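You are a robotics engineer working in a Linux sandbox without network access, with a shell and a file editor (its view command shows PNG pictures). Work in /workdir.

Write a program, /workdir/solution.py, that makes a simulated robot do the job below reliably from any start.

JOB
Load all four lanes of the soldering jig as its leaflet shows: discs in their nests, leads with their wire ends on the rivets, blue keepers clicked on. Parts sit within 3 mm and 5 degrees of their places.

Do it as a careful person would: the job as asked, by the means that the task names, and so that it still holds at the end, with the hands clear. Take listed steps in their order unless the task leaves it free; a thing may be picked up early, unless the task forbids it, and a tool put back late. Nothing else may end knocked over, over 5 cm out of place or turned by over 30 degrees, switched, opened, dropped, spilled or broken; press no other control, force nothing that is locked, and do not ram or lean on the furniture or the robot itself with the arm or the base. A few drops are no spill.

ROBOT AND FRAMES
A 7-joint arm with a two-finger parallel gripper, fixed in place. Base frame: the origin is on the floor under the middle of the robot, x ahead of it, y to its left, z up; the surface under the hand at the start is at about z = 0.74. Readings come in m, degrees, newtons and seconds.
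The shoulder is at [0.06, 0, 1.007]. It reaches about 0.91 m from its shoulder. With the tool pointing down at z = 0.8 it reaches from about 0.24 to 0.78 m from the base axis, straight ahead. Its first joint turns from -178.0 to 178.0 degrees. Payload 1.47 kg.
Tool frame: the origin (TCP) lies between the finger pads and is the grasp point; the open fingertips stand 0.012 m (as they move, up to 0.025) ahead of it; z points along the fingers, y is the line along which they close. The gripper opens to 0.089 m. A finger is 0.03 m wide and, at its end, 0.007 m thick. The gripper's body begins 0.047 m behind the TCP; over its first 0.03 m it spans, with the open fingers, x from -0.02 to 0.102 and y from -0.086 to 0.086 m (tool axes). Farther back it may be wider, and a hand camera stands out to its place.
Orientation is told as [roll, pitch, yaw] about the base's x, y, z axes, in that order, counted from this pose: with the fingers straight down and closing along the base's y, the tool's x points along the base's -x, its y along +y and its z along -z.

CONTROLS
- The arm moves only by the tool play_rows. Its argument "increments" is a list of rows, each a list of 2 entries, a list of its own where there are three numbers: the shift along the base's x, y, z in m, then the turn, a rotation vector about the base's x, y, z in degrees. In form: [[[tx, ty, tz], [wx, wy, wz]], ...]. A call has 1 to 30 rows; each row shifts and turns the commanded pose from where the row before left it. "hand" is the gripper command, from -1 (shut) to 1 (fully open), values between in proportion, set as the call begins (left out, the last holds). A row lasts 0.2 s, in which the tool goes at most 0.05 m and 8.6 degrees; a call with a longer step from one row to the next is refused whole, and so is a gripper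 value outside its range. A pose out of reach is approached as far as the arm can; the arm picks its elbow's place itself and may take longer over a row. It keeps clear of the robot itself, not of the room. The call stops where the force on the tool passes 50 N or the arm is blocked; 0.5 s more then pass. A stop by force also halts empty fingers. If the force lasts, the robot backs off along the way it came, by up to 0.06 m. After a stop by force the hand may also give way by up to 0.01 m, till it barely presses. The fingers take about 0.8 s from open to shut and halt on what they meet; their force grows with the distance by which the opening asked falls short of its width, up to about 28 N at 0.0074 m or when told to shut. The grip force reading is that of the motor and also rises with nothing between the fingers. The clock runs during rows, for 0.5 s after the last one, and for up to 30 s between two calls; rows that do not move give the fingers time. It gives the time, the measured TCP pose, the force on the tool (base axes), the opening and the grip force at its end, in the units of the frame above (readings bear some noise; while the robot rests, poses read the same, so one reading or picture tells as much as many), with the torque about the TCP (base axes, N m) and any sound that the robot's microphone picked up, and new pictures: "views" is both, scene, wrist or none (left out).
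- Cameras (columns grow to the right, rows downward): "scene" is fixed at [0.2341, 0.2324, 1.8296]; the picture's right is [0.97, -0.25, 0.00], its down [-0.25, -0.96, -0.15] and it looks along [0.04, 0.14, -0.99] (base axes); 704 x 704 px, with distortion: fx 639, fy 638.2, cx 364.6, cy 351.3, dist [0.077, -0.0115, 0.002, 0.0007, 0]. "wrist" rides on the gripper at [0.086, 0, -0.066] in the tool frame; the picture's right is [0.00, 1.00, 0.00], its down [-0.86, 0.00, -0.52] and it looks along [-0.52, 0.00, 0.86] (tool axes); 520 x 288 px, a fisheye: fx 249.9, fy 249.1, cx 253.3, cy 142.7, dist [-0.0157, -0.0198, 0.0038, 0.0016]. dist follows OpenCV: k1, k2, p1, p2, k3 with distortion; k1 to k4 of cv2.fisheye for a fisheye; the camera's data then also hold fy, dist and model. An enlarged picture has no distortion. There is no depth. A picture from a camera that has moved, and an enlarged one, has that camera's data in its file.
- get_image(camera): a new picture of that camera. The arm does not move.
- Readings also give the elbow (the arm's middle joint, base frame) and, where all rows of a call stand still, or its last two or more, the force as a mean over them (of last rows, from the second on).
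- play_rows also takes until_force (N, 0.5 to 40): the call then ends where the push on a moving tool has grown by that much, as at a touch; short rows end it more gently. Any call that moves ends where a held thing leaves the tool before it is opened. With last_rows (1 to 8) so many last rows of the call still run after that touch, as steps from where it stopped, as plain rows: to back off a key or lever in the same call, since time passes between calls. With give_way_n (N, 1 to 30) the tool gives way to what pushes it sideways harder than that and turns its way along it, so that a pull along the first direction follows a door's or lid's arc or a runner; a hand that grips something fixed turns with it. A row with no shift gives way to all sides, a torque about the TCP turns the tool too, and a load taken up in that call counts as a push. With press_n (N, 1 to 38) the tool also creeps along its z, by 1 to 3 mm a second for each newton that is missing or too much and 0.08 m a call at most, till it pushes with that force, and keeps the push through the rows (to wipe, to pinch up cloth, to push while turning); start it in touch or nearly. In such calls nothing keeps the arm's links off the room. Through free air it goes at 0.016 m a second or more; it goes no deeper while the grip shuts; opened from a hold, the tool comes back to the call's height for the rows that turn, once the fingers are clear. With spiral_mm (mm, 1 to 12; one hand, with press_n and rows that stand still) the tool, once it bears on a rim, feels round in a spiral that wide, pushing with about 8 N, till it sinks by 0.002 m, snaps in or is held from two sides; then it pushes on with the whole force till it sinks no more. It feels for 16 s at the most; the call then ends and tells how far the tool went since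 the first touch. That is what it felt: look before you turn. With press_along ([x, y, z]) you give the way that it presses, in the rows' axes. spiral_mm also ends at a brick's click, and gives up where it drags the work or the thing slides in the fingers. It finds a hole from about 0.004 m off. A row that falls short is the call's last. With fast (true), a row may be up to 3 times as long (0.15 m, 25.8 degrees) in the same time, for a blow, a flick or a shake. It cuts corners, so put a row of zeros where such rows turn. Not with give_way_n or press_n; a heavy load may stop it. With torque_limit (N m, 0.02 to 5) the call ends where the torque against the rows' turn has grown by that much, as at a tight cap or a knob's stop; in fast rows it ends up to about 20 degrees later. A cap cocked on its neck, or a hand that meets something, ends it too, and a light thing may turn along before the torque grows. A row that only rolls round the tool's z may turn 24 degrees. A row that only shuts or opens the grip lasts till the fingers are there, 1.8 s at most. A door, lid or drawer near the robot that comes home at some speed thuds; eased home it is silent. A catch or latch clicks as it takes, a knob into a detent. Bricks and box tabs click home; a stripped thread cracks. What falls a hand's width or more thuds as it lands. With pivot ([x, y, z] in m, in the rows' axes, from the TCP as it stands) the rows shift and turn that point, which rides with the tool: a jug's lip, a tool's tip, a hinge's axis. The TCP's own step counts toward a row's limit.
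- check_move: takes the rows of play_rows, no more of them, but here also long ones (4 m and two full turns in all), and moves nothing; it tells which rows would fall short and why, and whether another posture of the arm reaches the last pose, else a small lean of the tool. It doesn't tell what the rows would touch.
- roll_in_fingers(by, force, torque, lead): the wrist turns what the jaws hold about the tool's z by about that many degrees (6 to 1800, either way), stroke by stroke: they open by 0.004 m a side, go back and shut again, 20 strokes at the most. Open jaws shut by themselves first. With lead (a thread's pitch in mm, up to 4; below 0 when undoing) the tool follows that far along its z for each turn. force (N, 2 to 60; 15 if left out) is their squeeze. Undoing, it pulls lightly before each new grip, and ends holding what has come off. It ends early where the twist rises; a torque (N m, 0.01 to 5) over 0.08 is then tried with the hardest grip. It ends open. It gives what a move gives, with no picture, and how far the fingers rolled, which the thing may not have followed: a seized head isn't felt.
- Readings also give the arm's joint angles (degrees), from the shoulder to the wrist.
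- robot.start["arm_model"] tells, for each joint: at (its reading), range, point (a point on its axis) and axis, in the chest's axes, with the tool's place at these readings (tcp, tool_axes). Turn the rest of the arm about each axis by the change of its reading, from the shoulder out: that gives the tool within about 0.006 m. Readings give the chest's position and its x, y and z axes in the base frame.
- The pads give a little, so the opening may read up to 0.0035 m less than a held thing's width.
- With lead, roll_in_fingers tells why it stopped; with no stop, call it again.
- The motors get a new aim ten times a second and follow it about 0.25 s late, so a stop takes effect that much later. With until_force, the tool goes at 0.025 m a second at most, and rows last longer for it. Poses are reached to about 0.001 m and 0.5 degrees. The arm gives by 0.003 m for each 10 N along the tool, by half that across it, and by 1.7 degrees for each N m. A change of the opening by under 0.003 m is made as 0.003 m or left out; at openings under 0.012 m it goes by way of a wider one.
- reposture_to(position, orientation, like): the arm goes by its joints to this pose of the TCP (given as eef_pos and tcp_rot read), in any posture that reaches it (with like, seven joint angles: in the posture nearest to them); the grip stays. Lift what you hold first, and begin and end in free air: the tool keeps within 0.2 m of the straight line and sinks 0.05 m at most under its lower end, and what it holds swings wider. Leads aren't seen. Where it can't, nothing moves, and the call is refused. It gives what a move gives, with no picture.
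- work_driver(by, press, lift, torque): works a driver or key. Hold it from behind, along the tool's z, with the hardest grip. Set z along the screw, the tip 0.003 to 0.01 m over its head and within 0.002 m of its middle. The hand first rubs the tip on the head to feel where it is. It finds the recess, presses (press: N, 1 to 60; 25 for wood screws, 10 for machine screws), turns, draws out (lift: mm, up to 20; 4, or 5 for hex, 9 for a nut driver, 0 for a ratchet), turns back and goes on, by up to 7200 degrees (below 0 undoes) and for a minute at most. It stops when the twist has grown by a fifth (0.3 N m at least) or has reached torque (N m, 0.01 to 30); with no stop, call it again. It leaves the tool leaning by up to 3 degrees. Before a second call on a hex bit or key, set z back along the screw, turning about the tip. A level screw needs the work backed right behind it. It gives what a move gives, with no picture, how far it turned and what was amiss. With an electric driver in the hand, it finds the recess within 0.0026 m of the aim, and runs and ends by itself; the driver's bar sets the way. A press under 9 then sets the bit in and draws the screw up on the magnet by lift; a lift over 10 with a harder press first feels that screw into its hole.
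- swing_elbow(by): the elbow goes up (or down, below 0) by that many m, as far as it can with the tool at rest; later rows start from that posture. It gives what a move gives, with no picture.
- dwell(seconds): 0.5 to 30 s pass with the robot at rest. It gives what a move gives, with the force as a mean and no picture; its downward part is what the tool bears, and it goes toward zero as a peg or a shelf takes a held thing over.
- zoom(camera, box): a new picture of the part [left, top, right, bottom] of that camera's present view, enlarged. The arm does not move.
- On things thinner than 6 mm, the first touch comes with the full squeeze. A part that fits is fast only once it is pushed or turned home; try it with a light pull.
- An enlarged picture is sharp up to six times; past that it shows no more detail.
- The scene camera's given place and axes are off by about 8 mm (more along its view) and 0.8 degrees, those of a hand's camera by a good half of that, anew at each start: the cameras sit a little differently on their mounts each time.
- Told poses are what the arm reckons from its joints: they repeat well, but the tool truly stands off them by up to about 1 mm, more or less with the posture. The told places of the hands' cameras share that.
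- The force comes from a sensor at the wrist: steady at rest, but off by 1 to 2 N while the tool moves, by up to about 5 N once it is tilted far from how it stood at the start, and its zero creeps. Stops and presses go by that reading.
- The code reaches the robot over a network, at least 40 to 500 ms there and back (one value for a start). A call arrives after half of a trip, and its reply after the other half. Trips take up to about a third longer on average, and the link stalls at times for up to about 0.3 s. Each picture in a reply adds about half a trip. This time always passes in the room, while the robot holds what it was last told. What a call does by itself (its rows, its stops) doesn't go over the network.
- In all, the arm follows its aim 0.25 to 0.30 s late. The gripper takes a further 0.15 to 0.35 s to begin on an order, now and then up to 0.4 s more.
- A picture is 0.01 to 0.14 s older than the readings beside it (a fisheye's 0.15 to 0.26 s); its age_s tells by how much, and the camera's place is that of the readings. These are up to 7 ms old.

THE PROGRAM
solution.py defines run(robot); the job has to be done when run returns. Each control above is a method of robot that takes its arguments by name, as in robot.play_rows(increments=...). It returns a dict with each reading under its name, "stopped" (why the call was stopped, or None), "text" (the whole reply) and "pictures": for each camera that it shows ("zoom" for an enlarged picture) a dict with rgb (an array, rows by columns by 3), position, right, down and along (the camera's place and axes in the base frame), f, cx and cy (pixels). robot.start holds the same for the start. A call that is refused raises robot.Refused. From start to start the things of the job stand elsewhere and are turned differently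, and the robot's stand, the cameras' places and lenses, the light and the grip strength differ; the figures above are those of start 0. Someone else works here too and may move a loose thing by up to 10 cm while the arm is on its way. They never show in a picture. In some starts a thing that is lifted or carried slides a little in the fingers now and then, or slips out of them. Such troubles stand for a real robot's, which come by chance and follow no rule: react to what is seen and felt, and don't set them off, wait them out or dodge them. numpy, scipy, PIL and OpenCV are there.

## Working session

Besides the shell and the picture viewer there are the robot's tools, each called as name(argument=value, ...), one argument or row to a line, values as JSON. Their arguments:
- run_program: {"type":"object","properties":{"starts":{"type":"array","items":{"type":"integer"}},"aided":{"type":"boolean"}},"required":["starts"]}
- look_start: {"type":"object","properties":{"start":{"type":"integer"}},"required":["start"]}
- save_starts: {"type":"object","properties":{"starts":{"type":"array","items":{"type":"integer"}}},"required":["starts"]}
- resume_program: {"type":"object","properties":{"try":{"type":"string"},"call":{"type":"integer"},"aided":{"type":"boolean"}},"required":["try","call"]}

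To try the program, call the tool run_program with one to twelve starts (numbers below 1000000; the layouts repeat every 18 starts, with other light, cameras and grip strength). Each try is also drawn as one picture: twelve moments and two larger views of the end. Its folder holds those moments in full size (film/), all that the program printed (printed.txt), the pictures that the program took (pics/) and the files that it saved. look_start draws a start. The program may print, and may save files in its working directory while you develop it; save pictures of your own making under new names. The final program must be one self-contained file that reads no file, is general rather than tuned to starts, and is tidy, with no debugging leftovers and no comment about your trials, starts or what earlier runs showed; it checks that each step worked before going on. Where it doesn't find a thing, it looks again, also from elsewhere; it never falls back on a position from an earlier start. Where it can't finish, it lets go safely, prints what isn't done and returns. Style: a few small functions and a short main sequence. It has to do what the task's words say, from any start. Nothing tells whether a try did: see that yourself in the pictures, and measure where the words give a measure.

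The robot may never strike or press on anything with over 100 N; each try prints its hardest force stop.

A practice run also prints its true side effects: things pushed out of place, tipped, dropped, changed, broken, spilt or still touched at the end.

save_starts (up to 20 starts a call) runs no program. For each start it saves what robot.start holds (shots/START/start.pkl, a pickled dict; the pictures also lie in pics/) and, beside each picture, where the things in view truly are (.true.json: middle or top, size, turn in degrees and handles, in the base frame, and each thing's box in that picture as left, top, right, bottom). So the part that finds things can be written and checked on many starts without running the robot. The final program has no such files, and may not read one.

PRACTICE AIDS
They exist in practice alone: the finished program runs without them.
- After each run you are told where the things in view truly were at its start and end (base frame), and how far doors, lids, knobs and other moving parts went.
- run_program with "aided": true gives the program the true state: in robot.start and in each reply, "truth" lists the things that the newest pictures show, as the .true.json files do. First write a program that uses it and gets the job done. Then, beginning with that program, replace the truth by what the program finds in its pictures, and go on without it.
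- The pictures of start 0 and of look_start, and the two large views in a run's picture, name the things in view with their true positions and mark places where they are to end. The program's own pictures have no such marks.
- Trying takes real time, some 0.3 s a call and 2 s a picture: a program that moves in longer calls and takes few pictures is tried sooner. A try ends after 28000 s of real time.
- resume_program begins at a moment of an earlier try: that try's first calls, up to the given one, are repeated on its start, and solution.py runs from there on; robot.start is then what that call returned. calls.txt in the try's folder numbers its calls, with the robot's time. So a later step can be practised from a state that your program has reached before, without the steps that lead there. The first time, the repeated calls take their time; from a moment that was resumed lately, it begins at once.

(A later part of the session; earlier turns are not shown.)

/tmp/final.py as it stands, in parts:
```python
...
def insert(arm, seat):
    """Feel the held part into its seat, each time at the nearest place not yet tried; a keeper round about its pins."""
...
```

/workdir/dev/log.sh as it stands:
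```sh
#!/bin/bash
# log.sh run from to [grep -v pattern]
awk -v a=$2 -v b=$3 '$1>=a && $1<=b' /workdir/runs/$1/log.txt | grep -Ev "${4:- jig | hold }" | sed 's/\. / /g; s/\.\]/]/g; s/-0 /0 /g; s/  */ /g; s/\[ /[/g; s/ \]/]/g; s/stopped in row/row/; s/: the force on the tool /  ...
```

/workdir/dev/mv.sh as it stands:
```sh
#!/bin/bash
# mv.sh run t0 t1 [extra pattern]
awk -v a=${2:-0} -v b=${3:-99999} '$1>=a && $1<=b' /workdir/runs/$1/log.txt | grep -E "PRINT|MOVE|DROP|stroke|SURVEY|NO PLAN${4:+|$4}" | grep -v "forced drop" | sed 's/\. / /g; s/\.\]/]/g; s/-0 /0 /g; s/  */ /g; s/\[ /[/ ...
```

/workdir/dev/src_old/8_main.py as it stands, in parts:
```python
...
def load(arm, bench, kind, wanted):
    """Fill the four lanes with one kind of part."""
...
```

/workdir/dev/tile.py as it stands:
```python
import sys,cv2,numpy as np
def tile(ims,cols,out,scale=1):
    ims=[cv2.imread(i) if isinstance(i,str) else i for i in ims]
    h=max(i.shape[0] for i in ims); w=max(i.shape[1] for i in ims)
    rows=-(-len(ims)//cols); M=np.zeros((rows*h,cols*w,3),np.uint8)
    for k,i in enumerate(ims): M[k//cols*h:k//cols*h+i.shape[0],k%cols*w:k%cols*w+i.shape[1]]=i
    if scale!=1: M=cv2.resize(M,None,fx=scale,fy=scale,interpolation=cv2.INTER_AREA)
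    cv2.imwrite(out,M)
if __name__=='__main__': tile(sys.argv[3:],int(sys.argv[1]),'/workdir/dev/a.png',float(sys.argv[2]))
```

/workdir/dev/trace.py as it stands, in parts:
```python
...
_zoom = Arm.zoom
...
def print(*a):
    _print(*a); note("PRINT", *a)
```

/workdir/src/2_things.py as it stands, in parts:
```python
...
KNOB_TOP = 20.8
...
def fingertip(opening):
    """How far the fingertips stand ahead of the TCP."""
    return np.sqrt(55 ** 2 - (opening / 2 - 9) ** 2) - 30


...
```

run_program(
  starts=[137,138,139,140,141,142,143,144,145,146,147,148],
)

```text
start 137: the program ran to its end; ended at 907 s after 468 calls; force stops 0; side effects: none; picture: runs/029_start137/film.png
truly, at the start (base frame, m): black holder disc middle [0.603, 0.407, 0.751], turned 5.0 degrees; straight holder lead middle [0.134, 0.676, 0.766], turned -64.0 degrees; black holder disc middle [0.644, 0.361, 0.751], turned 116.0 degrees; straight holder lead middle [0.153, 0.638, 0.766], turned -64.0 degrees; black holder disc middle [0.47, 0.227, 0.751], turned 119.0 degrees; straight holder lead middle [0.172, 0.601, 0.766], turned -64.0 degrees; black holder disc middle [0.456, 0.562, 0.751], turned -48.0 degrees; straight holder lead middle [0.284, 0.508, 0.757], turned -39.0 degrees; blue keeper middle [0.433, 0.289, 0.747], turned -143.0 degrees; blue keeper middle [0.378, 0.223, 0.747], turned 24.0 degrees; blue keeper middle [0.399, 0.137, 0.747], turned -168.0 degrees; blue keeper middle [0.499, 0.324, 0.747], turned -87.0 degrees; leaflet middle [0.534, 0.689, 0.873], turned -41.0 degrees
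truly, at the end (base frame, m): black holder disc middle [0.41, 0.525, 0.773], turned -135.0 degrees; straight holder lead middle [0.333, 0.374, 0.77], turned -45.0 degrees; black holder disc middle [0.374, 0.562, 0.773], turned -135.0 degrees; straight holder lead middle [0.296, 0.411, 0.77], turned -45.0 degrees; black holder disc middle [0.447, 0.488, 0.773], turned -135.0 degrees; straight holder lead middle [0.37, 0.337, 0.77], turned -45.0 degrees; black holder disc middle [0.484, 0.451, 0.773], turned -135.0 degrees; straight holder lead middle [0.259, 0.448, 0.77], turned -45.0 degrees; blue keeper middle [0.31, 0.499, 0.785], turned 135.0 degrees; blue keeper middle [0.421, 0.388, 0.785], turned 135.0 degrees; blue keeper middle [0.384, 0.425, 0.785], turned 135.0 degrees; blue keeper middle [0.347, 0.462, 0.785], turned 135.0 degrees
All four lanes are loaded.
sim 906 cpu 207 calls 469 pics 89

start 138: the program ran to its end; ended at 983 s after 552 calls; force stops 0; side effects: none; picture: runs/029_start138/film.png
truly, at the start (base frame, m): black holder disc middle [0.325, -0.307, 0.751], turned -90.0 degrees; straight holder lead middle [0.465, 0.245, 0.766], turned -81.0 degrees; black holder disc middle [0.597, -0.246, 0.751], turned -82.0 degrees; straight holder lead middle [0.471, 0.203, 0.766], turned -81.0 degrees; black holder disc middle [0.387, -0.353, 0.751], turned -149.0 degrees; straight holder lead middle [0.477, 0.162, 0.766], turned -81.0 degrees; black holder disc middle [0.538, -0.356, 0.751], turned -75.0 degrees; straight holder lead middle [0.481, 0.067, 0.749], turned 106.0 degrees; blue keeper middle [0.542, -0.294, 0.747], turned 21.0 degrees; blue keeper middle [0.658, -0.087, 0.747], turned 96.0 degrees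; blue keeper middle [0.39, -0.243, 0.747], turned 11.0 degrees; blue keeper middle [0.648, -0.276, 0.747], turned 14.0 degrees; lead rest middle [0.439, 0.177, 0.754], turned -81.0 degrees
truly, at the end (base frame, m): black holder disc middle [0.61, -0.173, 0.773], turned 179.0 degrees; straight holder lead middle [0.45, -0.173, 0.77], turned -90.0 degrees; black holder disc middle [0.61, -0.017, 0.773], turned -180.0 degrees; straight holder lead middle [0.45, -0.069, 0.77], turned -90.0 degrees; black holder disc middle [0.61, -0.121, 0.773], turned -180.0 degrees; straight holder lead middle [0.449, -0.121, 0.77], turned -90.0 degrees; black holder disc middle [0.611, -0.069, 0.773], turned 180.0 degrees; straight holder lead middle [0.45, -0.017, 0.77], turned -90.0 degrees; blue keeper middle [0.522, -0.069, 0.785], turned 90.0 degrees; blue keeper middle [0.522, -0.173, 0.785], turned 90.0 degrees; blue keeper middle [0.522, -0.121, 0.785], turned 90.0 degrees; blue keeper middle [0.522, -0.017, 0.785], turned 90.0 degrees
Setback: the lead slipped out of the fingers.
All four lanes are loaded.
sim 982 cpu 253 calls 553 pics 113

start 139: the program ran to its end; ended at 1190 s after 607 calls; force stops 0; side effects: none; picture: runs/029_start139/film.png
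truly, at the start (base frame, m): black holder disc middle [0.617, -0.179, 0.751], turned -53.0 degrees; straight holder lead middle [0.457, 0.258, 0.766], turned -90.0 degrees; black holder disc middle [0.612, -0.243, 0.751], turned -137.0 degrees; straight holder lead middle [0.436, 0.317, 0.747], turned 90.0 degrees; black holder disc middle [0.499, -0.21, 0.751], turned -20.0 degrees; straight holder lead middle [0.457, 0.174, 0.766], turned -90.0 degrees; black holder disc middle [0.525, -0.267, 0.751], turned -108.0 degrees; straight holder lead middle [0.435, -0.012, 0.755], turned 156.0 degrees; blue keeper middle [0.306, -0.255, 0.747], turned 163.0 degrees; blue keeper middle [0.304, -0.334, 0.747], turned 153.0 degrees; blue keeper middle [0.372, -0.288, 0.747], turned -15.0 degrees; blue keeper middle [0.628, -0.311, 0.747], turned -150.0 degrees
truly, at the end (base frame, m): black holder disc middle [0.611, -0.122, 0.773], turned -180.0 degrees; straight holder lead middle [0.45, -0.019, 0.77], turned -90.0 degrees; black holder disc middle [0.61, 0.033, 0.773], turned 180.0 degrees; straight holder lead middle [0.45, 0.033, 0.77], turned -90.0 degrees; black holder disc middle [0.61, -0.071, 0.773], turned 179.0 degrees; straight holder lead middle [0.45, -0.071, 0.77], turned -90.0 degrees; black holder disc middle [0.61, -0.019, 0.773], turned 180.0 degrees; straight holder lead middle [0.45, -0.123, 0.77], turned -90.0 degrees; blue keeper middle [0.522, -0.019, 0.785], turned 90.0 degrees; blue keeper middle [0.522, -0.071, 0.785], turned 91.0 degrees; blue keeper middle [0.522, -0.123, 0.785], turned 90.0 degrees; blue keeper middle [0.522, 0.033, 0.785], turned 90.0 degrees
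Setback: the disc does not sit in its place.
Setback: the disc could not be lifted cleanly.
Setback: the disc could not be lifted cleanly.
Setback: the disc could not be lifted cleanly.
Setback: the disc does not sit in its place.
All four lanes are loaded.
sim 1190 cpu 346 calls 608 pics 132

start 140: the program ran to its end; ended at 895 s after 524 calls; force stops 0; side effects: none; picture: runs/029_start140/film.png
truly, at the start (base frame, m): black holder disc middle [0.399, 0.057, 0.751], turned 65.0 degrees; straight holder lead middle [0.147, 0.57, 0.766], turned -44.0 degrees; black holder disc middle [0.724, 0.376, 0.751], turned -5.0 degrees; straight holder lead middle [0.106, 0.654, 0.747], turned -48.0 degrees; black holder disc middle [0.615, 0.407, 0.751], turned 108.0 degrees; straight holder lead middle [0.208, 0.512, 0.766], turned -44.0 degrees; black holder disc middle [0.531, 0.291, 0.751], turned 19.0 degrees; straight holder lead middle [0.238, 0.482, 0.766], turned -44.0 degrees; blue keeper middle [0.367, 0.107, 0.747], turned 100.0 degrees; blue keeper middle [0.414, 0.202, 0.747], turned 146.0 degrees; blue keeper middle [0.611, 0.252, 0.747], turned -157.0 degrees; blue keeper middle [0.476, 0.246, 0.747], turned -46.0 degrees; lead rest middle [0.168, 0.501, 0.754], turned -44.0 degrees
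truly, at the end (base frame, m): black holder disc middle [0.445, 0.489, 0.773], turned -135.0 degrees; straight holder lead middle [0.332, 0.375, 0.77], turned -45.0 degrees; black holder disc middle [0.518, 0.415, 0.773], turned -135.0 degrees; straight holder lead middle [0.295, 0.412, 0.77], turned -45.0 degrees; black holder disc middle [0.408, 0.525, 0.773], turned -135.0 degrees; straight holder lead middle [0.405, 0.302, 0.77], turned -45.0 degrees; black holder disc middle [0.481, 0.452, 0.773], turned -134.0 degrees; straight holder lead middle [0.369, 0.339, 0.77], turned -45.0 degrees; blue keeper middle [0.419, 0.39, 0.785], turned 135.0 degrees; blue keeper middle [0.383, 0.426, 0.785], turned 135.0 degrees; blue keeper middle [0.346, 0.463, 0.785], turned 135.0 degrees; blue keeper middle [0.456, 0.353, 0.785], turned -45.0 degrees; leaflet middle [0.568, 0.662, 0.873], turned -43.0 degrees; lead rest middle [0.168, 0.501, 0.754], turned -44.0 degrees
Setback: the keeper slipped out of the fingers.
All four lanes are loaded.
sim 895 cpu 182 calls 525 pics 105

start 141: the program ran to its end; ended at 956 s after 500 calls; force stops 0; side effects: none; picture: runs/029_start141/film.png
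truly, at the start (base frame, m): black holder disc middle [0.721, 0.238, 0.751], turned 10.0 degrees; straight holder lead middle [0.294, 0.506, 0.766], turned -44.0 degrees; black holder disc middle [0.514, 0.064, 0.751], turned -45.0 degrees; straight holder lead middle [0.237, 0.552, 0.747], turned 142.0 degrees; black holder disc middle [0.621, 0.153, 0.751], turned -16.0 degrees; straight holder lead middle [0.355, 0.448, 0.766], turned -44.0 degrees; black holder disc middle [0.591, 0.054, 0.751], turned 119.0 degrees; straight holder lead middle [0.444, 0.433, 0.753], turned 150.0 degrees; blue keeper middle [0.752, 0.332, 0.747], turned -58.0 degrees; blue keeper middle [0.791, 0.253, 0.747], turned -49.0 degrees; blue keeper middle [0.701, 0.155, 0.747], turned -97.0 degrees; blue keeper middle [0.794, 0.166, 0.747], turned 161.0 degrees
truly, at the end (base frame, m): black holder disc middle [0.586, 0.417, 0.773], turned -136.0 degrees; straight holder lead middle [0.547, 0.231, 0.77], turned -45.0 degrees; black holder disc middle [0.66, 0.344, 0.773], turned -135.0 degrees; straight holder lead middle [0.473, 0.304, 0.77], turned -45.0 degrees; black holder disc middle [0.623, 0.381, 0.773], turned -135.0 degrees; straight holder lead middle [0.509, 0.267, 0.77], turned -45.0 degrees; black holder disc middle [0.55, 0.454, 0.773], turned -135.0 degrees; straight holder lead middle [0.436, 0.341, 0.77], turned -45.0 degrees; blue keeper middle [0.561, 0.319, 0.785], turned 135.0 degrees; blue keeper middle [0.524, 0.356, 0.785], turned 135.0 degrees; blue keeper middle [0.487, 0.392, 0.785], turned 135.0 degrees; blue keeper middle [0.598, 0.282, 0.785], turned 135.0 degrees
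All four lanes are loaded.
sim 956 cpu 267 calls 501 pics 95

start 142: the program ran to its end; ended at 857 s after 528 calls; force stops 0; side effects: none; picture: runs/029_start142/film.png
truly, at the start (base frame, m): black holder disc middle [0.491, 0.281, 0.751], turned 129.0 degrees; straight holder lead middle [0.138, 0.573, 0.766], turned -45.0 degrees; black holder disc middle [0.464, 0.233, 0.751], turned -179.0 degrees; straight holder lead middle [0.167, 0.544, 0.766], turned -45.0 degrees; black holder disc middle [0.697, 0.368, 0.751], turned -69.0 degrees; straight holder lead middle [0.197, 0.514, 0.766], turned -45.0 degrees; black holder disc middle [0.578, 0.33, 0.751], turned 170.0 degrees; straight holder lead middle [0.327, 0.504, 0.754], turned 124.0 degrees; blue keeper middle [0.475, 0.129, 0.747], turned 61.0 degrees; blue keeper middle [0.405, 0.085, 0.747], turned -4.0 degrees; blue keeper middle [0.399, 0.171, 0.747], turned 16.0 degrees; blue keeper middle [0.603, 0.245, 0.747], turned -106.0 degrees
truly, at the end (base frame, m): black holder disc middle [0.482, 0.453, 0.773], turned -134.0 degrees; straight holder lead middle [0.331, 0.375, 0.77], turned -45.0 degrees; black holder disc middle [0.444, 0.489, 0.773], turned -134.0 degrees; straight holder lead middle [0.368, 0.339, 0.77], turned -45.0 degrees; black holder disc middle [0.518, 0.415, 0.773], turned -135.0 degrees; straight holder lead middle [0.405, 0.302, 0.77], turned -45.0 degrees; black holder disc middle [0.408, 0.525, 0.773], turned -135.0 degrees; straight holder lead middle [0.295, 0.413, 0.77], turned -45.0 degrees; blue keeper middle [0.383, 0.426, 0.785], turned 135.0 degrees; blue keeper middle [0.456, 0.353, 0.785], turned 135.0 degrees;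 blue keeper middle [0.419, 0.39, 0.785], turned 135.0 degrees; blue keeper middle [0.346, 0.463, 0.785], turned 135.0 degrees
Setback: the disc could not be lifted cleanly.
All four lanes are loaded.
sim 856 cpu 199 calls 529 pics 105

start 143: the program ran to its end; ended at 957 s after 501 calls; force stops 0; side effects: none; picture: runs/029_start143/film.png
truly, at the start (base frame, m): black holder disc middle [0.561, 0.232, 0.751], turned -65.0 degrees; straight holder lead middle [0.131, 0.743, 0.747], turned -58.0 degrees; black holder disc middle [0.495, 0.351, 0.751], turned 150.0 degrees; straight holder lead middle [0.195, 0.632, 0.766], turned -43.0 degrees; black holder disc middle [0.413, 0.257, 0.751], turned -120.0 degrees; straight holder lead middle [0.226, 0.603, 0.766], turned -43.0 degrees; black holder disc middle [0.604, 0.307, 0.751], turned 53.0 degrees; straight holder lead middle [0.257, 0.575, 0.766], turned -43.0 degrees; blue keeper middle [0.417, 0.169, 0.747], turned 10.0 degrees; blue keeper middle [0.6, 0.382, 0.747], turned 87.0 degrees; blue keeper middle [0.486, 0.24, 0.747], turned 56.0 degrees; blue keeper middle [0.47, 0.155, 0.747], turned -127.0 degrees; lead rest middle [0.187, 0.592, 0.754], turned -43.0 degrees
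truly, at the end (base frame, m): black holder disc middle [0.443, 0.631, 0.773], turned -135.0 degrees; straight holder lead middle [0.44, 0.409, 0.77], turned -45.0 degrees; black holder disc middle [0.553, 0.522, 0.773], turned -135.0 degrees; straight holder lead middle [0.367, 0.482, 0.77], turned -45.0 degrees; black holder disc middle [0.516, 0.558, 0.773], turned -135.0 degrees; straight holder lead middle [0.33, 0.519, 0.77], turned -45.0 degrees; black holder disc middle [0.48, 0.595, 0.773], turned -135.0 degrees; straight holder lead middle [0.404, 0.445, 0.77], turned -45.0 degrees; blue keeper middle [0.455, 0.496, 0.785], turned 135.0 degrees; blue keeper middle [0.418, 0.532, 0.785], turned 135.0 degrees; blue keeper middle [0.491, 0.459, 0.785], turned 135.0 degrees; blue keeper middle [0.381, 0.569, 0.785], turned 135.0 degrees
Setback: the disc could not be lifted cleanly.
All four lanes are loaded.
sim 956 cpu 267 calls 502 pics 103

start 144: the program ran to its end; ended at 1077 s after 566 calls; force stops 0; side effects: none; picture: runs/029_start144/film.png
truly, at the start (base frame, m): black holder disc middle [0.526, 0.209, 0.751], turned 67.0 degrees; straight holder lead middle [0.176, 0.591, 0.766], turned -42.0 degrees; black holder disc middle [0.74, 0.362, 0.751], turned -137.0 degrees; straight holder lead middle [0.138, 0.669, 0.747], turned -54.0 degrees; black holder disc middle [0.665, 0.253, 0.751], turned 74.0 degrees; straight holder lead middle [0.239, 0.535, 0.766], turned -42.0 degrees; black holder disc middle [0.452, 0.179, 0.751], turned -72.0 degrees; straight holder lead middle [0.441, 0.484, 0.755], turned -130.0 degrees; blue keeper middle [0.686, 0.389, 0.747], turned -43.0 degrees; blue keeper middle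 [0.578, 0.244, 0.747], turned -45.0 degrees; blue keeper middle [0.458, 0.254, 0.747], turned 61.0 degrees; blue keeper middle [0.641, 0.317, 0.747], turned -54.0 degrees; lead rest middle [0.199, 0.522, 0.754], turned -42.0 degrees
truly, at the end (base frame, m): black holder disc middle [0.518, 0.488, 0.773], turned -135.0 degrees; straight holder lead middle [0.403, 0.373, 0.77], turned -45.0 degrees; black holder disc middle [0.555, 0.451, 0.773], turned -135.0 degrees; straight holder lead middle [0.367, 0.411, 0.77], turned -45.0 degrees; black holder disc middle [0.444, 0.561, 0.773], turned -135.0 degrees; straight holder lead middle [0.331, 0.448, 0.77], turned -45.0 degrees; black holder disc middle [0.481, 0.525, 0.773], turned -135.0 degrees; straight holder lead middle [0.441, 0.337, 0.77], turned -45.0 degrees; blue keeper middle [0.491, 0.388, 0.785], turned 135.0 degrees; blue keeper middle [0.418, 0.462, 0.785], turned 135.0 degrees; blue keeper middle [0.455, 0.425, 0.785], turned 135.0 degrees; blue keeper middle [0.381, 0.499, 0.785], turned 135.0 degrees; leaflet middle [0.632, 0.64, 0.873], turned -46.0 degrees; lead rest middle [0.2, 0.522, 0.754], turned -42.0 degrees
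Setback: the disc slipped out of the fingers.
Setback: the keeper could not be lifted cleanly.
All four lanes are loaded.
sim 1076 cpu 276 calls 567 pics 117

start 145: the program ran to its end; ended at 1361 s after 760 calls; force stops 0; side effects: none; picture: runs/029_start145/film.png
truly, at the start (base frame, m): black holder disc middle [0.49, 0.246, 0.751], turned 169.0 degrees; straight holder lead middle [0.212, 0.632, 0.766], turned -45.0 degrees; black holder disc middle [0.769, 0.386, 0.751], turned 5.0 degrees; straight holder lead middle [0.242, 0.603, 0.766], turned -45.0 degrees; black holder disc middle [0.622, 0.42, 0.751], turned -54.0 degrees; straight holder lead middle [0.199, 0.697, 0.747], turned -44.0 degrees; black holder disc middle [0.56, 0.166, 0.751], turned 179.0 degrees; straight holder lead middle [0.378, 0.57, 0.756], turned 125.0 degrees; blue keeper middle [0.695, 0.321, 0.747], turned -63.0 degrees; blue keeper middle [0.519, 0.197, 0.747], turned 49.0 degrees; blue keeper middle [0.649, 0.286, 0.747], turned 176.0 degrees; blue keeper middle [0.551, 0.307, 0.747], turned 145.0 degrees; lead rest middle [0.232, 0.563, 0.754], turned -45.0 degrees
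truly, at the end (base frame, m): black holder disc middle [0.553, 0.523, 0.773], turned -138.0 degrees; straight holder lead middle [0.439, 0.41, 0.77], turned -45.0 degrees; black holder disc middle [0.589, 0.486, 0.773], turned -135.0 degrees; straight holder lead middle [0.476, 0.372, 0.77], turned -45.0 degrees; black holder disc middle [0.478, 0.596, 0.773], turned -135.0 degrees; straight holder lead middle [0.402, 0.445, 0.77], turned -45.0 degrees; black holder disc middle [0.515, 0.559, 0.773], turned -135.0 degrees; straight holder lead middle [0.366, 0.482, 0.77], turned -45.0 degrees; blue keeper middle [0.416, 0.534, 0.785], turned -45.0 degrees; blue keeper middle [0.527, 0.424, 0.785], turned -45.0 degrees; blue keeper middle [0.49, 0.46, 0.785], turned 135.0 degrees; blue keeper middle [0.453, 0.497, 0.785], turned 135.0 degrees; leaflet middle [0.641, 0.711, 0.873], turned -49.0 degrees; lead rest middle [0.232, 0.563, 0.754], turned -45.0 degrees
Setback: the lead does not sit in its place.
Setback: the keeper does not sit in its place.
Setback: the keeper does not sit in its place.
Setback: the keeper could not be lifted cleanly.
Setback: the keeper could not be lifted cleanly.
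Setback: the fingers met something on their way to the keeper.
All four lanes are loaded.
sim 1361 cpu 306 calls 761 pics 160

start 146: the program ran to its end; ended at 1126 s after 594 calls; force stops 0; side effects: none; picture: runs/029_start146/film.png
truly, at the start (base frame, m): black holder disc middle [0.713, 0.261, 0.751], turned -62.0 degrees; straight holder lead middle [0.14, 0.551, 0.747], turned 136.0 degrees; black holder disc middle [0.49, 0.038, 0.751], turned 68.0 degrees; straight holder lead middle [0.203, 0.508, 0.766], turned -45.0 degrees; black holder disc middle [0.65, 0.242, 0.751], turned -86.0 degrees; straight holder lead middle [0.232, 0.478, 0.766], turned -45.0 degrees; black holder disc middle [0.346, 0.104, 0.751], turned 67.0 degrees; straight holder lead middle [0.33, 0.424, 0.757], turned 151.0 degrees; blue keeper middle [0.553, 0.098, 0.747], turned 162.0 degrees; blue keeper middle [0.462, 0.081, 0.747], turned 63.0 degrees; blue keeper middle [0.278, 0.164, 0.747], turned 48.0 degrees; blue keeper middle [0.442, 0.157, 0.747], turned 151.0 degrees; leaflet middle [0.557, 0.632, 0.873], turned -47.0 degrees; lead rest middle [0.193, 0.468, 0.754], turned -45.0 degrees
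truly, at the end (base frame, m): black holder disc middle [0.554, 0.38, 0.773], turned -135.0 degrees; straight holder lead middle [0.367, 0.34, 0.77], turned -45.0 degrees; black holder disc middle [0.443, 0.491, 0.773], turned -135.0 degrees; straight holder lead middle [0.403, 0.303, 0.77], turned -45.0 degrees; black holder disc middle [0.48, 0.454, 0.773], turned -135.0 degrees; straight holder lead middle [0.44, 0.267, 0.77], turned -45.0 degrees; black holder disc middle [0.517, 0.417, 0.773], turned -135.0 degrees; straight holder lead middle [0.33, 0.377, 0.77], turned -45.0 degrees; blue keeper middle [0.455, 0.354, 0.785], turned 135.0 degrees; blue keeper middle [0.418, 0.391, 0.785], turned 135.0 degrees; blue keeper middle [0.491, 0.317, 0.785], turned 135.0 degrees; blue keeper middle [0.381, 0.428, 0.785], turned 135.0 degrees; leaflet middle [0.557, 0.632, 0.873], turned -47.0 degrees; lead rest middle [0.193, 0.468, 0.754], turned -45.0 degrees
Setback: the keeper is not where it seemed to be.
All four lanes are loaded.
sim 1125 cpu 288 calls 595 pics 113

start 147: the program ran to its end; ended at 1172 s after 678 calls; force stops 0; side effects: none; picture: runs/029_start147/film.png
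truly, at the start (base frame, m): black holder disc middle [0.428, -0.315, 0.751], turned -26.0 degrees; straight holder lead middle [0.399, 0.199, 0.766], turned -88.0 degrees; black holder disc middle [0.589, -0.311, 0.751], turned -103.0 degrees; straight holder lead middle [0.434, 0.268, 0.747], turned -97.0 degrees; black holder disc middle [0.234, -0.318, 0.751], turned 27.0 degrees; straight holder lead middle [0.402, 0.115, 0.766], turned -88.0 degrees; black holder disc middle [0.516, -0.277, 0.751], turned -136.0 degrees; straight holder lead middle [0.483, 0.028, 0.747], turned 87.0 degrees; blue keeper middle [0.484, -0.369, 0.747], turned -17.0 degrees; blue keeper middle [0.401, -0.256, 0.747], turned -142.0 degrees; blue keeper middle [0.325, -0.251, 0.747], turned -38.0 degrees; blue keeper middle [0.327, -0.349, 0.747], turned 151.0 degrees; lead rest middle [0.366, 0.135, 0.754], turned -88.0 degrees; leaflet middle [0.771, -0.164, 0.873], turned -93.0 degrees
truly, at the end (base frame, m): black holder disc middle [0.561, -0.121, 0.773], turned 180.0 degrees; straight holder lead middle [0.4, -0.172, 0.77], turned -90.0 degrees; black holder disc middle [0.561, -0.017, 0.773], turned 180.0 degrees; straight holder lead middle [0.399, -0.12, 0.77], turned -90.0 degrees; black holder disc middle [0.561, -0.069, 0.773], turned 179.0 degrees; straight holder lead middle [0.4, -0.069, 0.77], turned -90.0 degrees; black holder disc middle [0.561, -0.173, 0.773], turned 180.0 degrees; straight holder lead middle [0.4, -0.017, 0.77], turned -90.0 degrees; blue keeper middle [0.472, -0.017, 0.785], turned 90.0 degrees; blue keeper middle [0.472, -0.173, 0.785], turned -90.0 degrees; blue keeper middle [0.472, -0.121, 0.785], turned 90.0 degrees; blue keeper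 middle [0.472, -0.069, 0.785], turned 90.0 degrees
Setback: the disc could not be lifted cleanly.
Setback: the lead does not sit in its place.
Setback: a lead has been knocked out of its place.
All four lanes are loaded.
sim 1172 cpu 368 calls 678 pics 149

start 148: the program ran to its end; ended at 941 s after 479 calls; force stops 0; side effects: none; picture: runs/029_start148/film.png
truly, at the start (base frame, m): black holder disc middle [0.523, -0.185, 0.751], turned -6.0 degrees; straight holder lead middle [0.465, 0.385, 0.757], turned -84.0 degrees; black holder disc middle [0.289, -0.143, 0.751], turned -49.0 degrees; straight holder lead middle [0.509, 0.313, 0.766], turned -90.0 degrees; black holder disc middle [0.493, -0.273, 0.751], turned -118.0 degrees; straight holder lead middle [0.466, -0.062, 0.756], turned -178.0 degrees; black holder disc middle [0.654, -0.058, 0.751], turned -112.0 degrees; straight holder lead middle [0.512, 0.181, 0.747], turned -97.0 degrees; blue keeper middle [0.371, -0.255, 0.747], turned 86.0 degrees; blue keeper middle [0.374, -0.182, 0.747], turned -99.0 degrees; blue keeper middle [0.319, -0.206, 0.747], turned -103.0 degrees; blue keeper middle [0.582, -0.178, 0.747], turned -160.0 degrees
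truly, at the end (base frame, m): black holder disc middle [0.61, -0.021, 0.773], turned -180.0 degrees; straight holder lead middle [0.45, 0.031, 0.77], turned -90.0 degrees; black holder disc middle [0.609, 0.031, 0.773], turned 180.0 degrees; straight holder lead middle [0.45, -0.021, 0.77], turned -90.0 degrees; black holder disc middle [0.609, 0.083, 0.773], turned -180.0 degrees; straight holder lead middle [0.45, -0.073, 0.77], turned -90.0 degrees; black holder disc middle [0.61, -0.072, 0.773], turned 180.0 degrees; straight holder lead middle [0.45, 0.083, 0.77], turned -90.0 degrees; blue keeper middle [0.522, 0.031, 0.785], turned 90.0 degrees; blue keeper middle [0.522, -0.021, 0.785], turned 90.0 degrees; blue keeper middle [0.522, -0.073, 0.785], turned 90.0 degrees; blue keeper middle [0.522, 0.083, 0.785], turned 90.0 degrees
All four lanes are loaded.
sim 940 cpu 230 calls 480 pics 89
```

```bash
cd /workdir; cat > dev/ends.py <<'E'
import sys,glob,cv2,numpy as np
sys.path.insert(0,'/workdir/dev')
from tile import tile
ims=[]
for d in sorted(glob.glob('/workdir/runs/%s_start*'%sys.argv[1])):
    fs=sorted(glob.glob(d+'/pics/*_zoom.png'),key=lambda f:int(f.split('/')[-1].split('_')[0]))
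    # the last picture with the most keeper blue
    best=None
    for f in fs[-4:]:
        im=cv2.imread(f); h=cv2.cvtColor(cv2.GaussianBlur(im,(0,0),1),cv2.COLOR_BGR2HSV)
        m=np.uint8((h[...,0]>105)&(h[...,0]<125)&(h[...,1]>130)&(h[...,2]>40))
        m=cv2.morphologyEx(m,cv2.MORPH_OPEN,np.ones((5,5))); m2=cv2.dilate(m,np.ones((5,25)))
        n,lab,st,ce=cv2.connectedComponentsWithStats(m2)
        for k in range(1,n):
            w,hh=st[k,2],st[k,3]
            if 120<w<260 and hh<70 and (best is None or w>best[0]): best=(w,im,ce[k])
    if best is None: im=cv2.imread(fs[-1]); c=(260,260)
    else: _,im,c=best
    im=cv2.getRectSubPix(im,(220,400),(float(c[0]),float(c[1])+70)); im=cv2.resize(im,None,fx=1.15,fy=1.15,interpolation=cv2.INTER_CUBIC)
    cv2.putText(im,d.split('start')[-1],(4,20),0,0.6,(0,255,255),2); ims.append(im)
cv2.imwrite('/workdir/dev/a.png',np.vstack([np.hstack((ims+[0*ims[0]]*6)[k:k+6]) for k in range(0,len(ims),6)]))
E
python3 dev/ends.py 029; for r in 139 145 147; do echo == $r; dev/mv.sh 029_start$r | grep -B2 -A1 '!!' | cut -c1-120; done
```

```text
== 139
 97.0 MOVE disc c0.0 o14 lane 26 t0>0 from [0 -226 0] to [85 25]
 136.7 MOVE disc c1.2 o14 lane -26 t0>0 from [-22 -167 0] to [85 -26]
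 169.7 !! the disc does not sit in its place.
 184.0 SURVEY #114 llllkkkkDdDd
 199.6 MOVE disc c0.0 o8 lane -78 t2>0 from [83 -30 22] to [85 -78]
 211.1 !! the disc could not be lifted cleanly.
 223.3 SURVEY #137 llllkkkkDdDd
 240.7 MOVE disc c4.2 o14 lane None t25>0 from [77 -37 26] to [32 -167]
 257.6 !! the disc could not be lifted cleanly.
 270.4 SURVEY #160 llllkkkkDdDd
 286.9 MOVE disc c0.0 o8 lane -78 t0>0 from [95 -139 0] to [85 -78]
 329.9 MOVE disc c1.2 o14 lane -26 t8>0 from [74 -23 24] to [85 -26]
 344.6 !! the disc could not be lifted cleanly.
 356.8 SURVEY #211 llllkkkkDDDd
 374.3 MOVE disc c1.2 o4 lane -26 t21>0 from [78 -37 25] to [85 -26]
 409.8 !! the disc does not sit in its place.
 424.3 SURVEY #247 llllkkkkDDDd
== 145
 300.3 MOVE lead c0.1 o14 lane -26 t0>0 from [-189 291 25] to [-185 -26]
 334.2 MOVE lead c0.1 o14 lane 26 t1>0 from [-152 345 10] to [-185 26]
 362.5 !! the lead does not sit in its place.
 375.9 SURVEY #242 LLllkkkkDDDD
--
 643.1 MOVE keeper c0.0 o14 lane None t89>0 from [-75 -180 6] to [-109 -197]
 674.2 MOVE keeper c0.0 o14 lane 26 t0>0 from [-116 -194 0] to [0 26]
 732.7 !! the keeper does not sit in its place.
 745.4 SURVEY #445 LLLLKkkkDDDD
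--
 901.1 MOVE keeper c0.0 o14 lane -78 t0>0 from [-121 -233 0] to [0 -78]
 911.2 MOVE keeper c0.0 o14 lane -78 t0>0 from [-129 -230 0] to [0 -78]
 970.6 !! the keeper does not sit in its place.
 981.9 SURVEY #568 LLLLKKKkDDDD
 981.9 MOVE keeper c0.0 o14 lane -78 t1>0 from [0 -78 34] to [0 -78]
1029.0 MOVE keeper c0.0 o14 lane -78 t0>0 from [0 -77 34] to [0 -78]
1039.9 !! the keeper could not be lifted cleanly.
1052.6 SURVEY #599 LLLLKKKDDDDk
1052.6 MOVE keeper c0.8 o8 lane -78 t1>0 from [47 -46 22] to [0 -78]
1067.1 MOVE keeper c0.8 o8 lane -78 t8>0 from [49 -47 21] to [0 -78]
1077.7 !! the keeper could not be lifted cleanly.
1091.6 SURVEY #622 LLLLKKKDDDDk
1091.6 MOVE keeper c0.0 o14 lane None t8>0 from [49 -47 21] to [-100 -161]
1106.7 DRAG w13 l0 d4/12 MOVE keeper c16.2 o7 lane None t179>179 from [49 -46 30] to [45 -50]
1120.5 !! the fingers met something on their way to the keeper.
1134.8 SURVEY #643 LLLLKKKDDDDk
== 147
 52.7 MOVE disc c0.0 o14 lane 78 t0>0 from [118 -218 0] to [85 78]
 94.2 MOVE disc c0.0 o14 lane 26 t0>0 from [43 -182 0] to [85 26]
 105.2 !! the disc could not be lifted cleanly.
 118.2 SURVEY #77 llllkkkkDddd
--
 402.7 MOVE lead c4.7 o14 lane None t1>1 from [122 118 10] to [267 257]
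 441.1 MOVE lead c0.1 o14 lane 78 t1>0 from [266 255 10] to [-184 78]
 475.0 !! the lead does not sit in its place.
 489.1 SURVEY #338 LLLlkkkkDDDD
 513.2 SURVEY #353 LLLLkkkkDDDD
 540.6 !! a lead has been knocked out of its place.
 553.1 SURVEY #382 LlLLkkkkDDDD
```

View /workdir/dev/a.png

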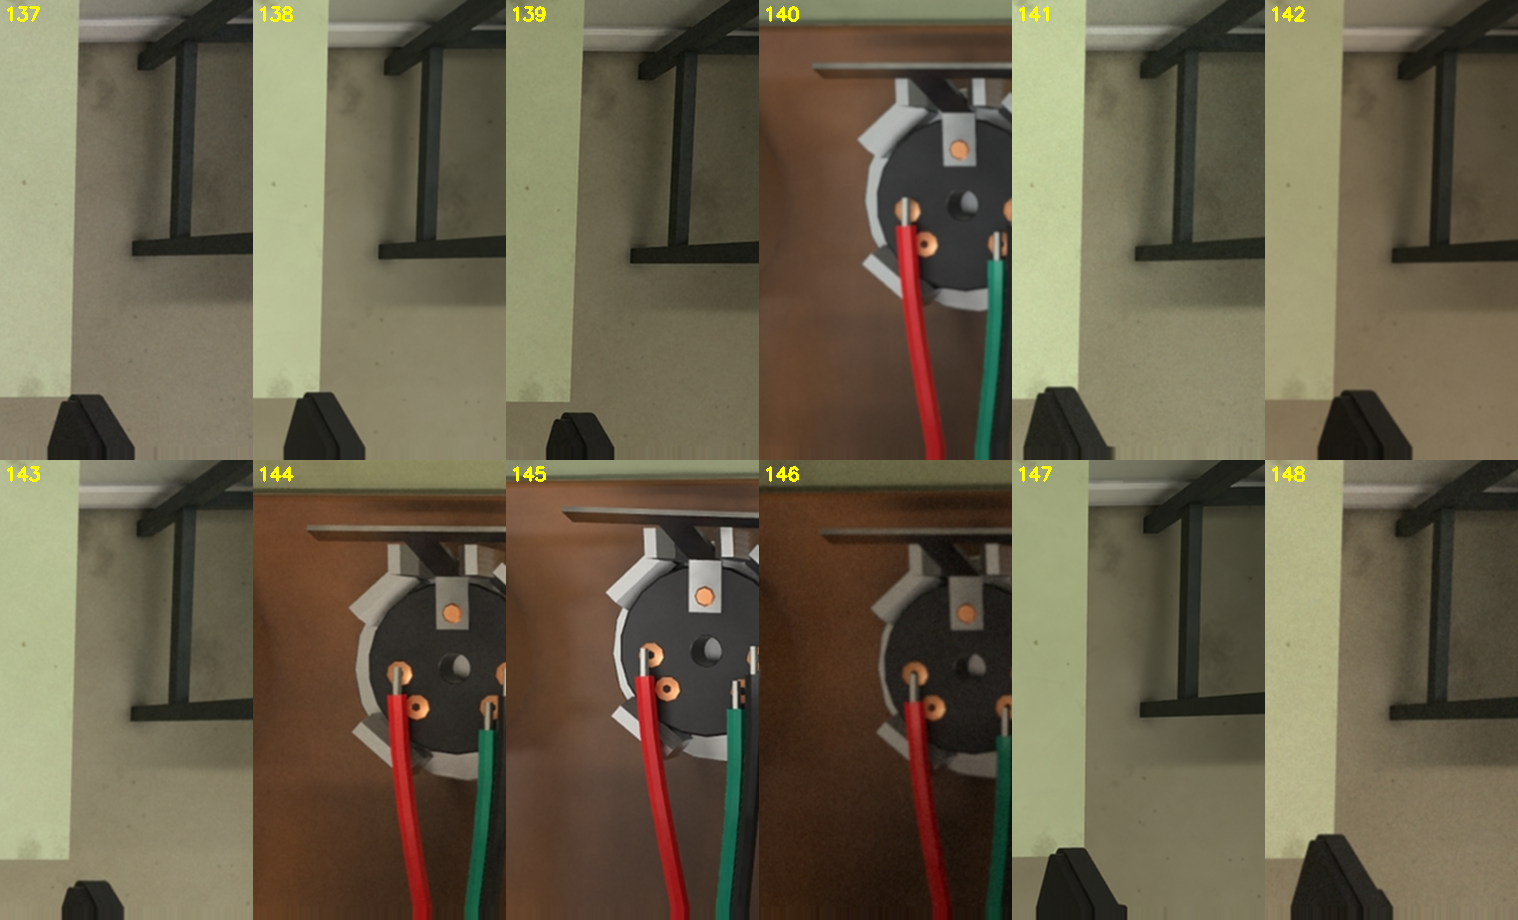

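```bash
cd /workdir; ls runs/029_start137/pics | tail -4; cat $(ls runs/029_start137/pics/*.json | tail -1) | head -c 600; echo; cat > dev/ends.py <<'E'
import sys,glob,cv2,json,numpy as np
ims=[]
for d in sorted(glob.glob('/workdir/runs/%s_start*'%sys.argv[1])):
    fs=sorted(glob.glob(d+'/pics/*_zoom.png'),key=lambda f:int(f.split('/')[-1].split('_')[0]))
    fs=[f for f in fs if json.load(open(f[:-3]+'json'))['position'][2]>1.12]
    im=cv2.imread(fs[-3])[90:500,20:290]; im=cv2.resize(im,None,fx=0.95,fy=0.95,interpolation=cv2.INTER_CUBIC)
    cv2.putText(im,d.split('start')[-1],(4,20),0,0.6,(0,0,255),2); ims.append(im)
cv2.imwrite('/workdir/dev/a.png',np.vstack([np.hstack((ims+[0*ims[0]]*6)[k:k+6]) for k in range(0,len(ims),6)]))
E
python3 dev/ends.py 029; dev/log.sh 029_start139 130 215 " stock | jig "; echo; dev/log.sh 029_start145 670 760 " stock | jig "; echo;  dev/log.sh 029_start145 905 1045 " stock | jig "
```

```text
519_zoom.json
519_zoom.png
520_zoom.json
520_zoom.png
{"position": [0.3386, 0.2876, 1.2623], "right": [0.7048, -0.7093, -0.0029], "down": [-0.7081, -0.7038, 0.0565], "along": [-0.0422, -0.0377, -0.9984], "f": 421.1, "cx": 19.7, "cy": 384.8, "age_s": 0.166}
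 136.7 examine #83 disc [1.8 1.8 0] [0 0 -0.5] tilt 0 like 0.85
 136.7 MOVE disc c1.2 o14 lane -26 t0>0 pick [479 -3 27 7] put [564 4 -27 -172] from [-22 -167 0] to [85 -26]
 147.2 picked w 28.1 [-0.1 0 -0.1] [0.1 -0.1 0]
 155.6 hold #92 [-0.6 -0.9 -0.3] [0 0 2.3] w 28.1
 160.1 call 94  {uf3} row 8 F [0.6183, -0.0715, 0.8001] [-0.4, 0.4, 0.5]
 169.7 examine #103 disc [0.5 -2 -0.4] [1.3 -4.8 0.5] tilt 4 like 0.78
 169.7 PRINT Setback: the disc does not sit in its place.
 184.0 SURVEY #114 llllkkkkDdDd
 199.6 examine #120 disc [-1.7 -2.2 1.4] [-3.8 4.2 -0.5] tilt 2 like 0.69
 199.6 MOVE disc c0.0 o8 lane -78 t2>0 pick [563 1 -28 8] put [573 6 -26 13] from [83 -30 22] to [85 -78]
 211.1 PRINT Setback: the disc could not be lifted cleanly.

 674.2 examine #409 keeper [7.3 -0.7 0] [0 0 -0.4] tilt 0 like 0.61
 674.2 MOVE keeper c0.0 o14 lane 26 t0>0 pick [526 0 0 0] put [627 0 0 -7] from [-116 -194 0] to [0 26]
 697.3 picked w 16.1 [-0.3 0 0.6] [-0.2 0 0.1]
 700.6 hold #417 [-0.3 -0.6 0.2] [0 0 0.5] w 16.1
 704.1 call 419  {uf3} row 6 F [0.4478, 0.4921, 0.8202] [0.6, 0.9, 0.0]
 712.4 call 420  {'press_n': 12, 'spiral_mm': 3} row 5: it sank and bears agai [0.4473, 0.4915, 0.8113] [0.4, 0.5, 0.3] snap
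 721.8 examine #428 keeper [0.4 0.1 -0.4] [-0.7 0.4 -0.7] tilt 0 like 0.69
 729.0 call 432  {uf4} row 4 F [0.4518, 0.4972, 0.8206] [-0.6, -0.5, 0.6]
 732.7 PRINT Setback: the keeper does not sit in its place.
 745.4 SURVEY #445 LLLLKkkkDDDD
 759.6 examine #451 keeper [0.1 -0.1 0.1] [-0.5 0.5 -179.6] tilt 0 like 0.69

 911.2 examine #532 keeper [8.4 0.1 0] [0 0 0.1] tilt 0 like 0.63
 911.2 MOVE keeper c0.0 o14 lane -78 t0>0 pick [525 0 0 0] put [623 0 0 3] from [-129 -230 0] to [0 -78]
 937.8 picked w 16.1 [0.4 0 -0.3] [0 0 -0.1]
 940.9 hold #540 [-0.3 -0.5 -0.9] [0 0 -0.3] w 16.1
 944.4 call 542  {uf3} row 6 F [0.5214, 0.4186, 0.8197] [-0.3, 0.0, 0.2]
 952.6 call 543  {'press_n': 12, 'spiral_mm': 3} row 5: it sank and bears agai [0.5204, 0.4177, 0.8105] [0.1, 0.0, 1.1] snap
 960.4 examine #551 keeper [0 0.1 -0.8] [1.3 1.2 179.3] tilt 1 like 0.69
 967.2 call 555  {uf4} row 4 F [0.5265, 0.4244, 0.8206] [-0.9, -0.6, 1.2]
 970.6 PRINT Setback: the keeper does not sit in its place.
 981.9 SURVEY #568 LLLLKKKkDDDD
 981.9 MOVE keeper c0.0 o14 lane -78 t1>0 pick [623 1 -1 2] put [623 0 0 3] from [0 -78 34] to [0 -78]
 997.1 examine #574 keeper [-0.6 0.5 -0.2] [-0.3 0.7 0.5] tilt 0 like 0.67
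1025.3 call 578  {uf4} row 4 F [0.5258, 0.4243, 0.8207] [-0.4, -0.6, 0.6]
1029.0 MOVE keeper c0.0 o14 lane -78 t0>0 pick [622 0 0 2] put [623 0 0 3] from [0 -77 34] to [0 -78]
1038.2 call 587  {uf12} row 3 F [0.5207, 0.4218, 0.8201] [-3.2, -2.3, 12.4] pop
1039.9 PRINT Setback: the keeper could not be lifted cleanly.
```

View /workdir/dev/a.png

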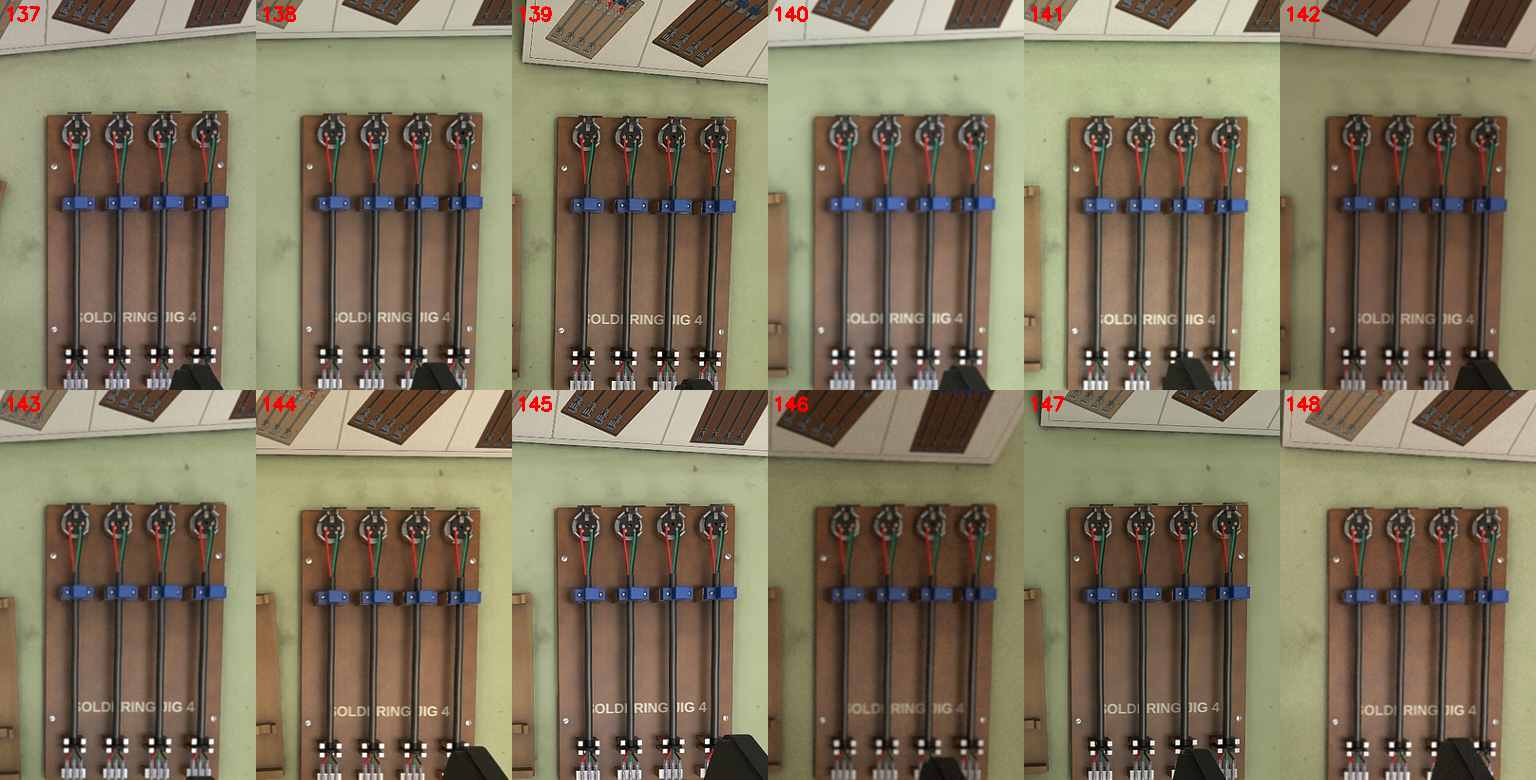

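```bash
cd /workdir; cat > dev/q2.py <<'E'
exec(open('/workdir/dev/lib.py').read())
for d in sorted(glob.glob('/workdir/runs/02[569]_start*')):
    L=pickle.load(open(d+'/calls.pkl','rb')); b=pickle.load(open(sorted(glob.glob(d+'/bench_*.pkl'))[-1],'rb'))
    top=b['jig'][2,3]+35+KNOB_TOP+fingertip(0); out=[]; snapped=False
    for i,(n,k,v) in enumerate(L):
        if k.get('press_n')==32:
            t=L[i-1][2]; out.append('%s%s%s %.1f/%.1f F%.0f'%('S' if snapped else '', 'T' if t.get('heard') else '','P' if v.get('heard') else '',1000*t['eef_pos'][2]-top,1000*v['eef_pos'][2]-top,v['ft_force'][2])); snapped=False
        elif 'snap' in str(v.get('heard')): snapped=True
    print(d[-12:],'jigz %.1f'%b['jig'][2,3],' | '.join(out))
E
export OMP_NUM_THREADS=1 OPENBLAS_NUM_THREADS=1; python3 dev/q2.py
```

```text
025_start116 jigz 741.1 P 0.4/-1.1 F32 | P 0.3/-1.0 F33 | P 0.4/-0.9 F32 | P 0.5/-1.1 F31
025_start117 jigz 741.1 P 0.2/-1.0 F32 | P 0.4/-1.0 F32 | P 0.2/-1.1 F30 | P 0.3/-1.1 F31
025_start118 jigz 740.1 P 1.9/0.6 F32 | P 1.8/0.5 F32 | P 1.7/0.6 F32 | P 1.9/0.6 F32
025_start119 jigz 740.3 P 1.3/-0.2 F31 | P 1.3/-0.1 F32 | P 1.4/0.0 F32 | P 1.4/-0.2 F32
025_start120 jigz 739.9 P 1.4/-0.2 F31 | P 1.2/0.0 F31 | P 1.2/-0.1 F32 | P 1.2/0.0 F31
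025_start121 jigz 741.0 P 0.9/-0.6 F32 | P 1.0/-0.6 F32 | P 1.0/-0.7 F32 | S 0.0/-0.3 F32
025_start122 jigz 739.5 P 2.1/0.9 F32 | P 2.4/0.8 F32 | P 2.2/0.9 F32 | P 2.1/0.6 F34
025_start123 jigz 740.8 P 0.4/-1.1 F32 | P 0.3/-1.1 F32 | P 0.3/-1.1 F33 | P 0.3/-1.1 F32
025_start124 jigz 741.0 
025_start125 jigz 739.4 P 1.7/0.3 F33 | P 1.7/0.3 F32 | P 1.8/0.3 F32 | P 1.9/0.4 F33
026_start124 jigz 739.7 P 1.8/0.4 F32 | P 1.6/0.5 F32 | P 1.7/0.2 F32 | P 1.8/0.3 F32
026_start126 jigz 740.5 P 1.1/-0.4 F33 | P 1.4/-0.2 F31 | P 0.9/-0.4 F34 | P 1.1/-0.2 F32
026_start127 jigz 739.9 P 1.6/0.3 F32 | P 1.7/0.4 F33 | P 1.4/0.2 F32 | P 1.7/0.2 F32
026_start128 jigz 740.5 
026_start129 jigz 740.3 P 1.0/-0.2 F33 | P 1.1/-0.1 F32 | P 1.2/-0.2 F32 | P 1.1/-0.3 F31
026_start130 jigz 740.5 S -0.4/-0.8 F31 | P 0.8/-0.5 F31 | S -0.3/-0.6 F32 | S -0.4/-0.7 F31
026_start131 jigz 739.8 P 1.6/-0.1 F32 | P 1.4/-0.1 F32 | P 1.4/-0.1 F31 | P 1.5/-0.1 F32
026_start132 jigz 740.5 S -0.2/-0.4 F32 | P 0.9/-0.4 F32 | P 0.9/-0.4 F32 | P 0.9/-0.5 F32
026_start133 jigz 740.2 P 1.0/-0.5 F33 | P 0.9/-0.5 F32 | P 1.1/-0.4 F32 | P 1.0/-0.6 F32
026_start134 jigz 740.3 P 1.4/0.0 F32 | P 1.4/0.0 F32 | P 1.4/0.1 F32 | S 0.2/0.0 F31
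026_start135 jigz 740.6 P 0.4/-0.9 F32 | P 0.4/-0.9 F32 | P 0.5/-1.1 F32 | P 0.4/-1.1 F32
026_start136 jigz 741.3 P 0.1/-1.3 F32 | P 0.2/-1.4 F31 | P -0.0/-1.2 F31 | P -0.0/-1.0 F31
029_start137 jigz 741.2 P 0.4/-1.1 F32 | P 0.4/-1.1 F32 | P 0.4/-1.1 F31 | P 0.3/-1.0 F32
029_start138 jigz 739.9 S -0.4/-0.6 F31 | S -0.3/-0.5 F32 | P 1.0/-0.6 F32 | P 1.0/-0.8 F31
029_start139 jigz 738.7 P 3.2/1.5 F32 | P 3.1/1.6 F31 | P 2.9/1.6 F33 | P 3.2/1.6 F32
029_start140 jigz 741.1 P 0.6/-1.0 F32 | P 0.4/-1.2 F31 | P 0.4/-1.0 F31 | P 0.4/-1.0 F31
029_start141 jigz 740.4 P 1.1/-0.4 F31 | S -0.2/-0.4 F32 | P 1.2/-0.1 F33 | P 1.1/-0.4 F32
029_start142 jigz 739.9 S -0.1/-0.3 F32 | P 1.4/-0.1 F32 | P 1.4/0.0 F31 | P 1.4/-0.2 F32
029_start143 jigz 740.2 P 1.1/-0.2 F33 | P 1.4/-0.2 F32 | S -0.0/-0.3 F32 | P 1.5/-0.2 F32
029_start144 jigz 740.5 P 1.5/0.1 F30 | P 1.4/-0.2 F31 | P 1.4/0.0 F32 | P 1.6/0.0 F31
029_start145 jigz 739.8 P 2.1/0.6 F32 | S 0.8/0.6 F32 |  0.8/0.6 F32 | P 2.1/0.5 F32 | S 0.8/0.6 F32 |  0.9/0.7 F32 | P 2.2/0.6 F32
029_start146 jigz 741.9 P -0.4/-1.6 F31 | P -0.3/-1.9 F30 | P -0.5/-1.9 F31 | P -0.4/-1.7 F31
029_start147 jigz 739.4 P 2.4/0.8 F32 | P 2.4/1.1 F30 | P 2.4/0.9 F32 | P 2.2/0.6 F31
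029_start148 jigz 740.2 P 0.8/-0.6 F32 | P 1.0/-0.4 F32 | P 0.9/-0.3 F32 | P 1.0/-0.4 F32
```

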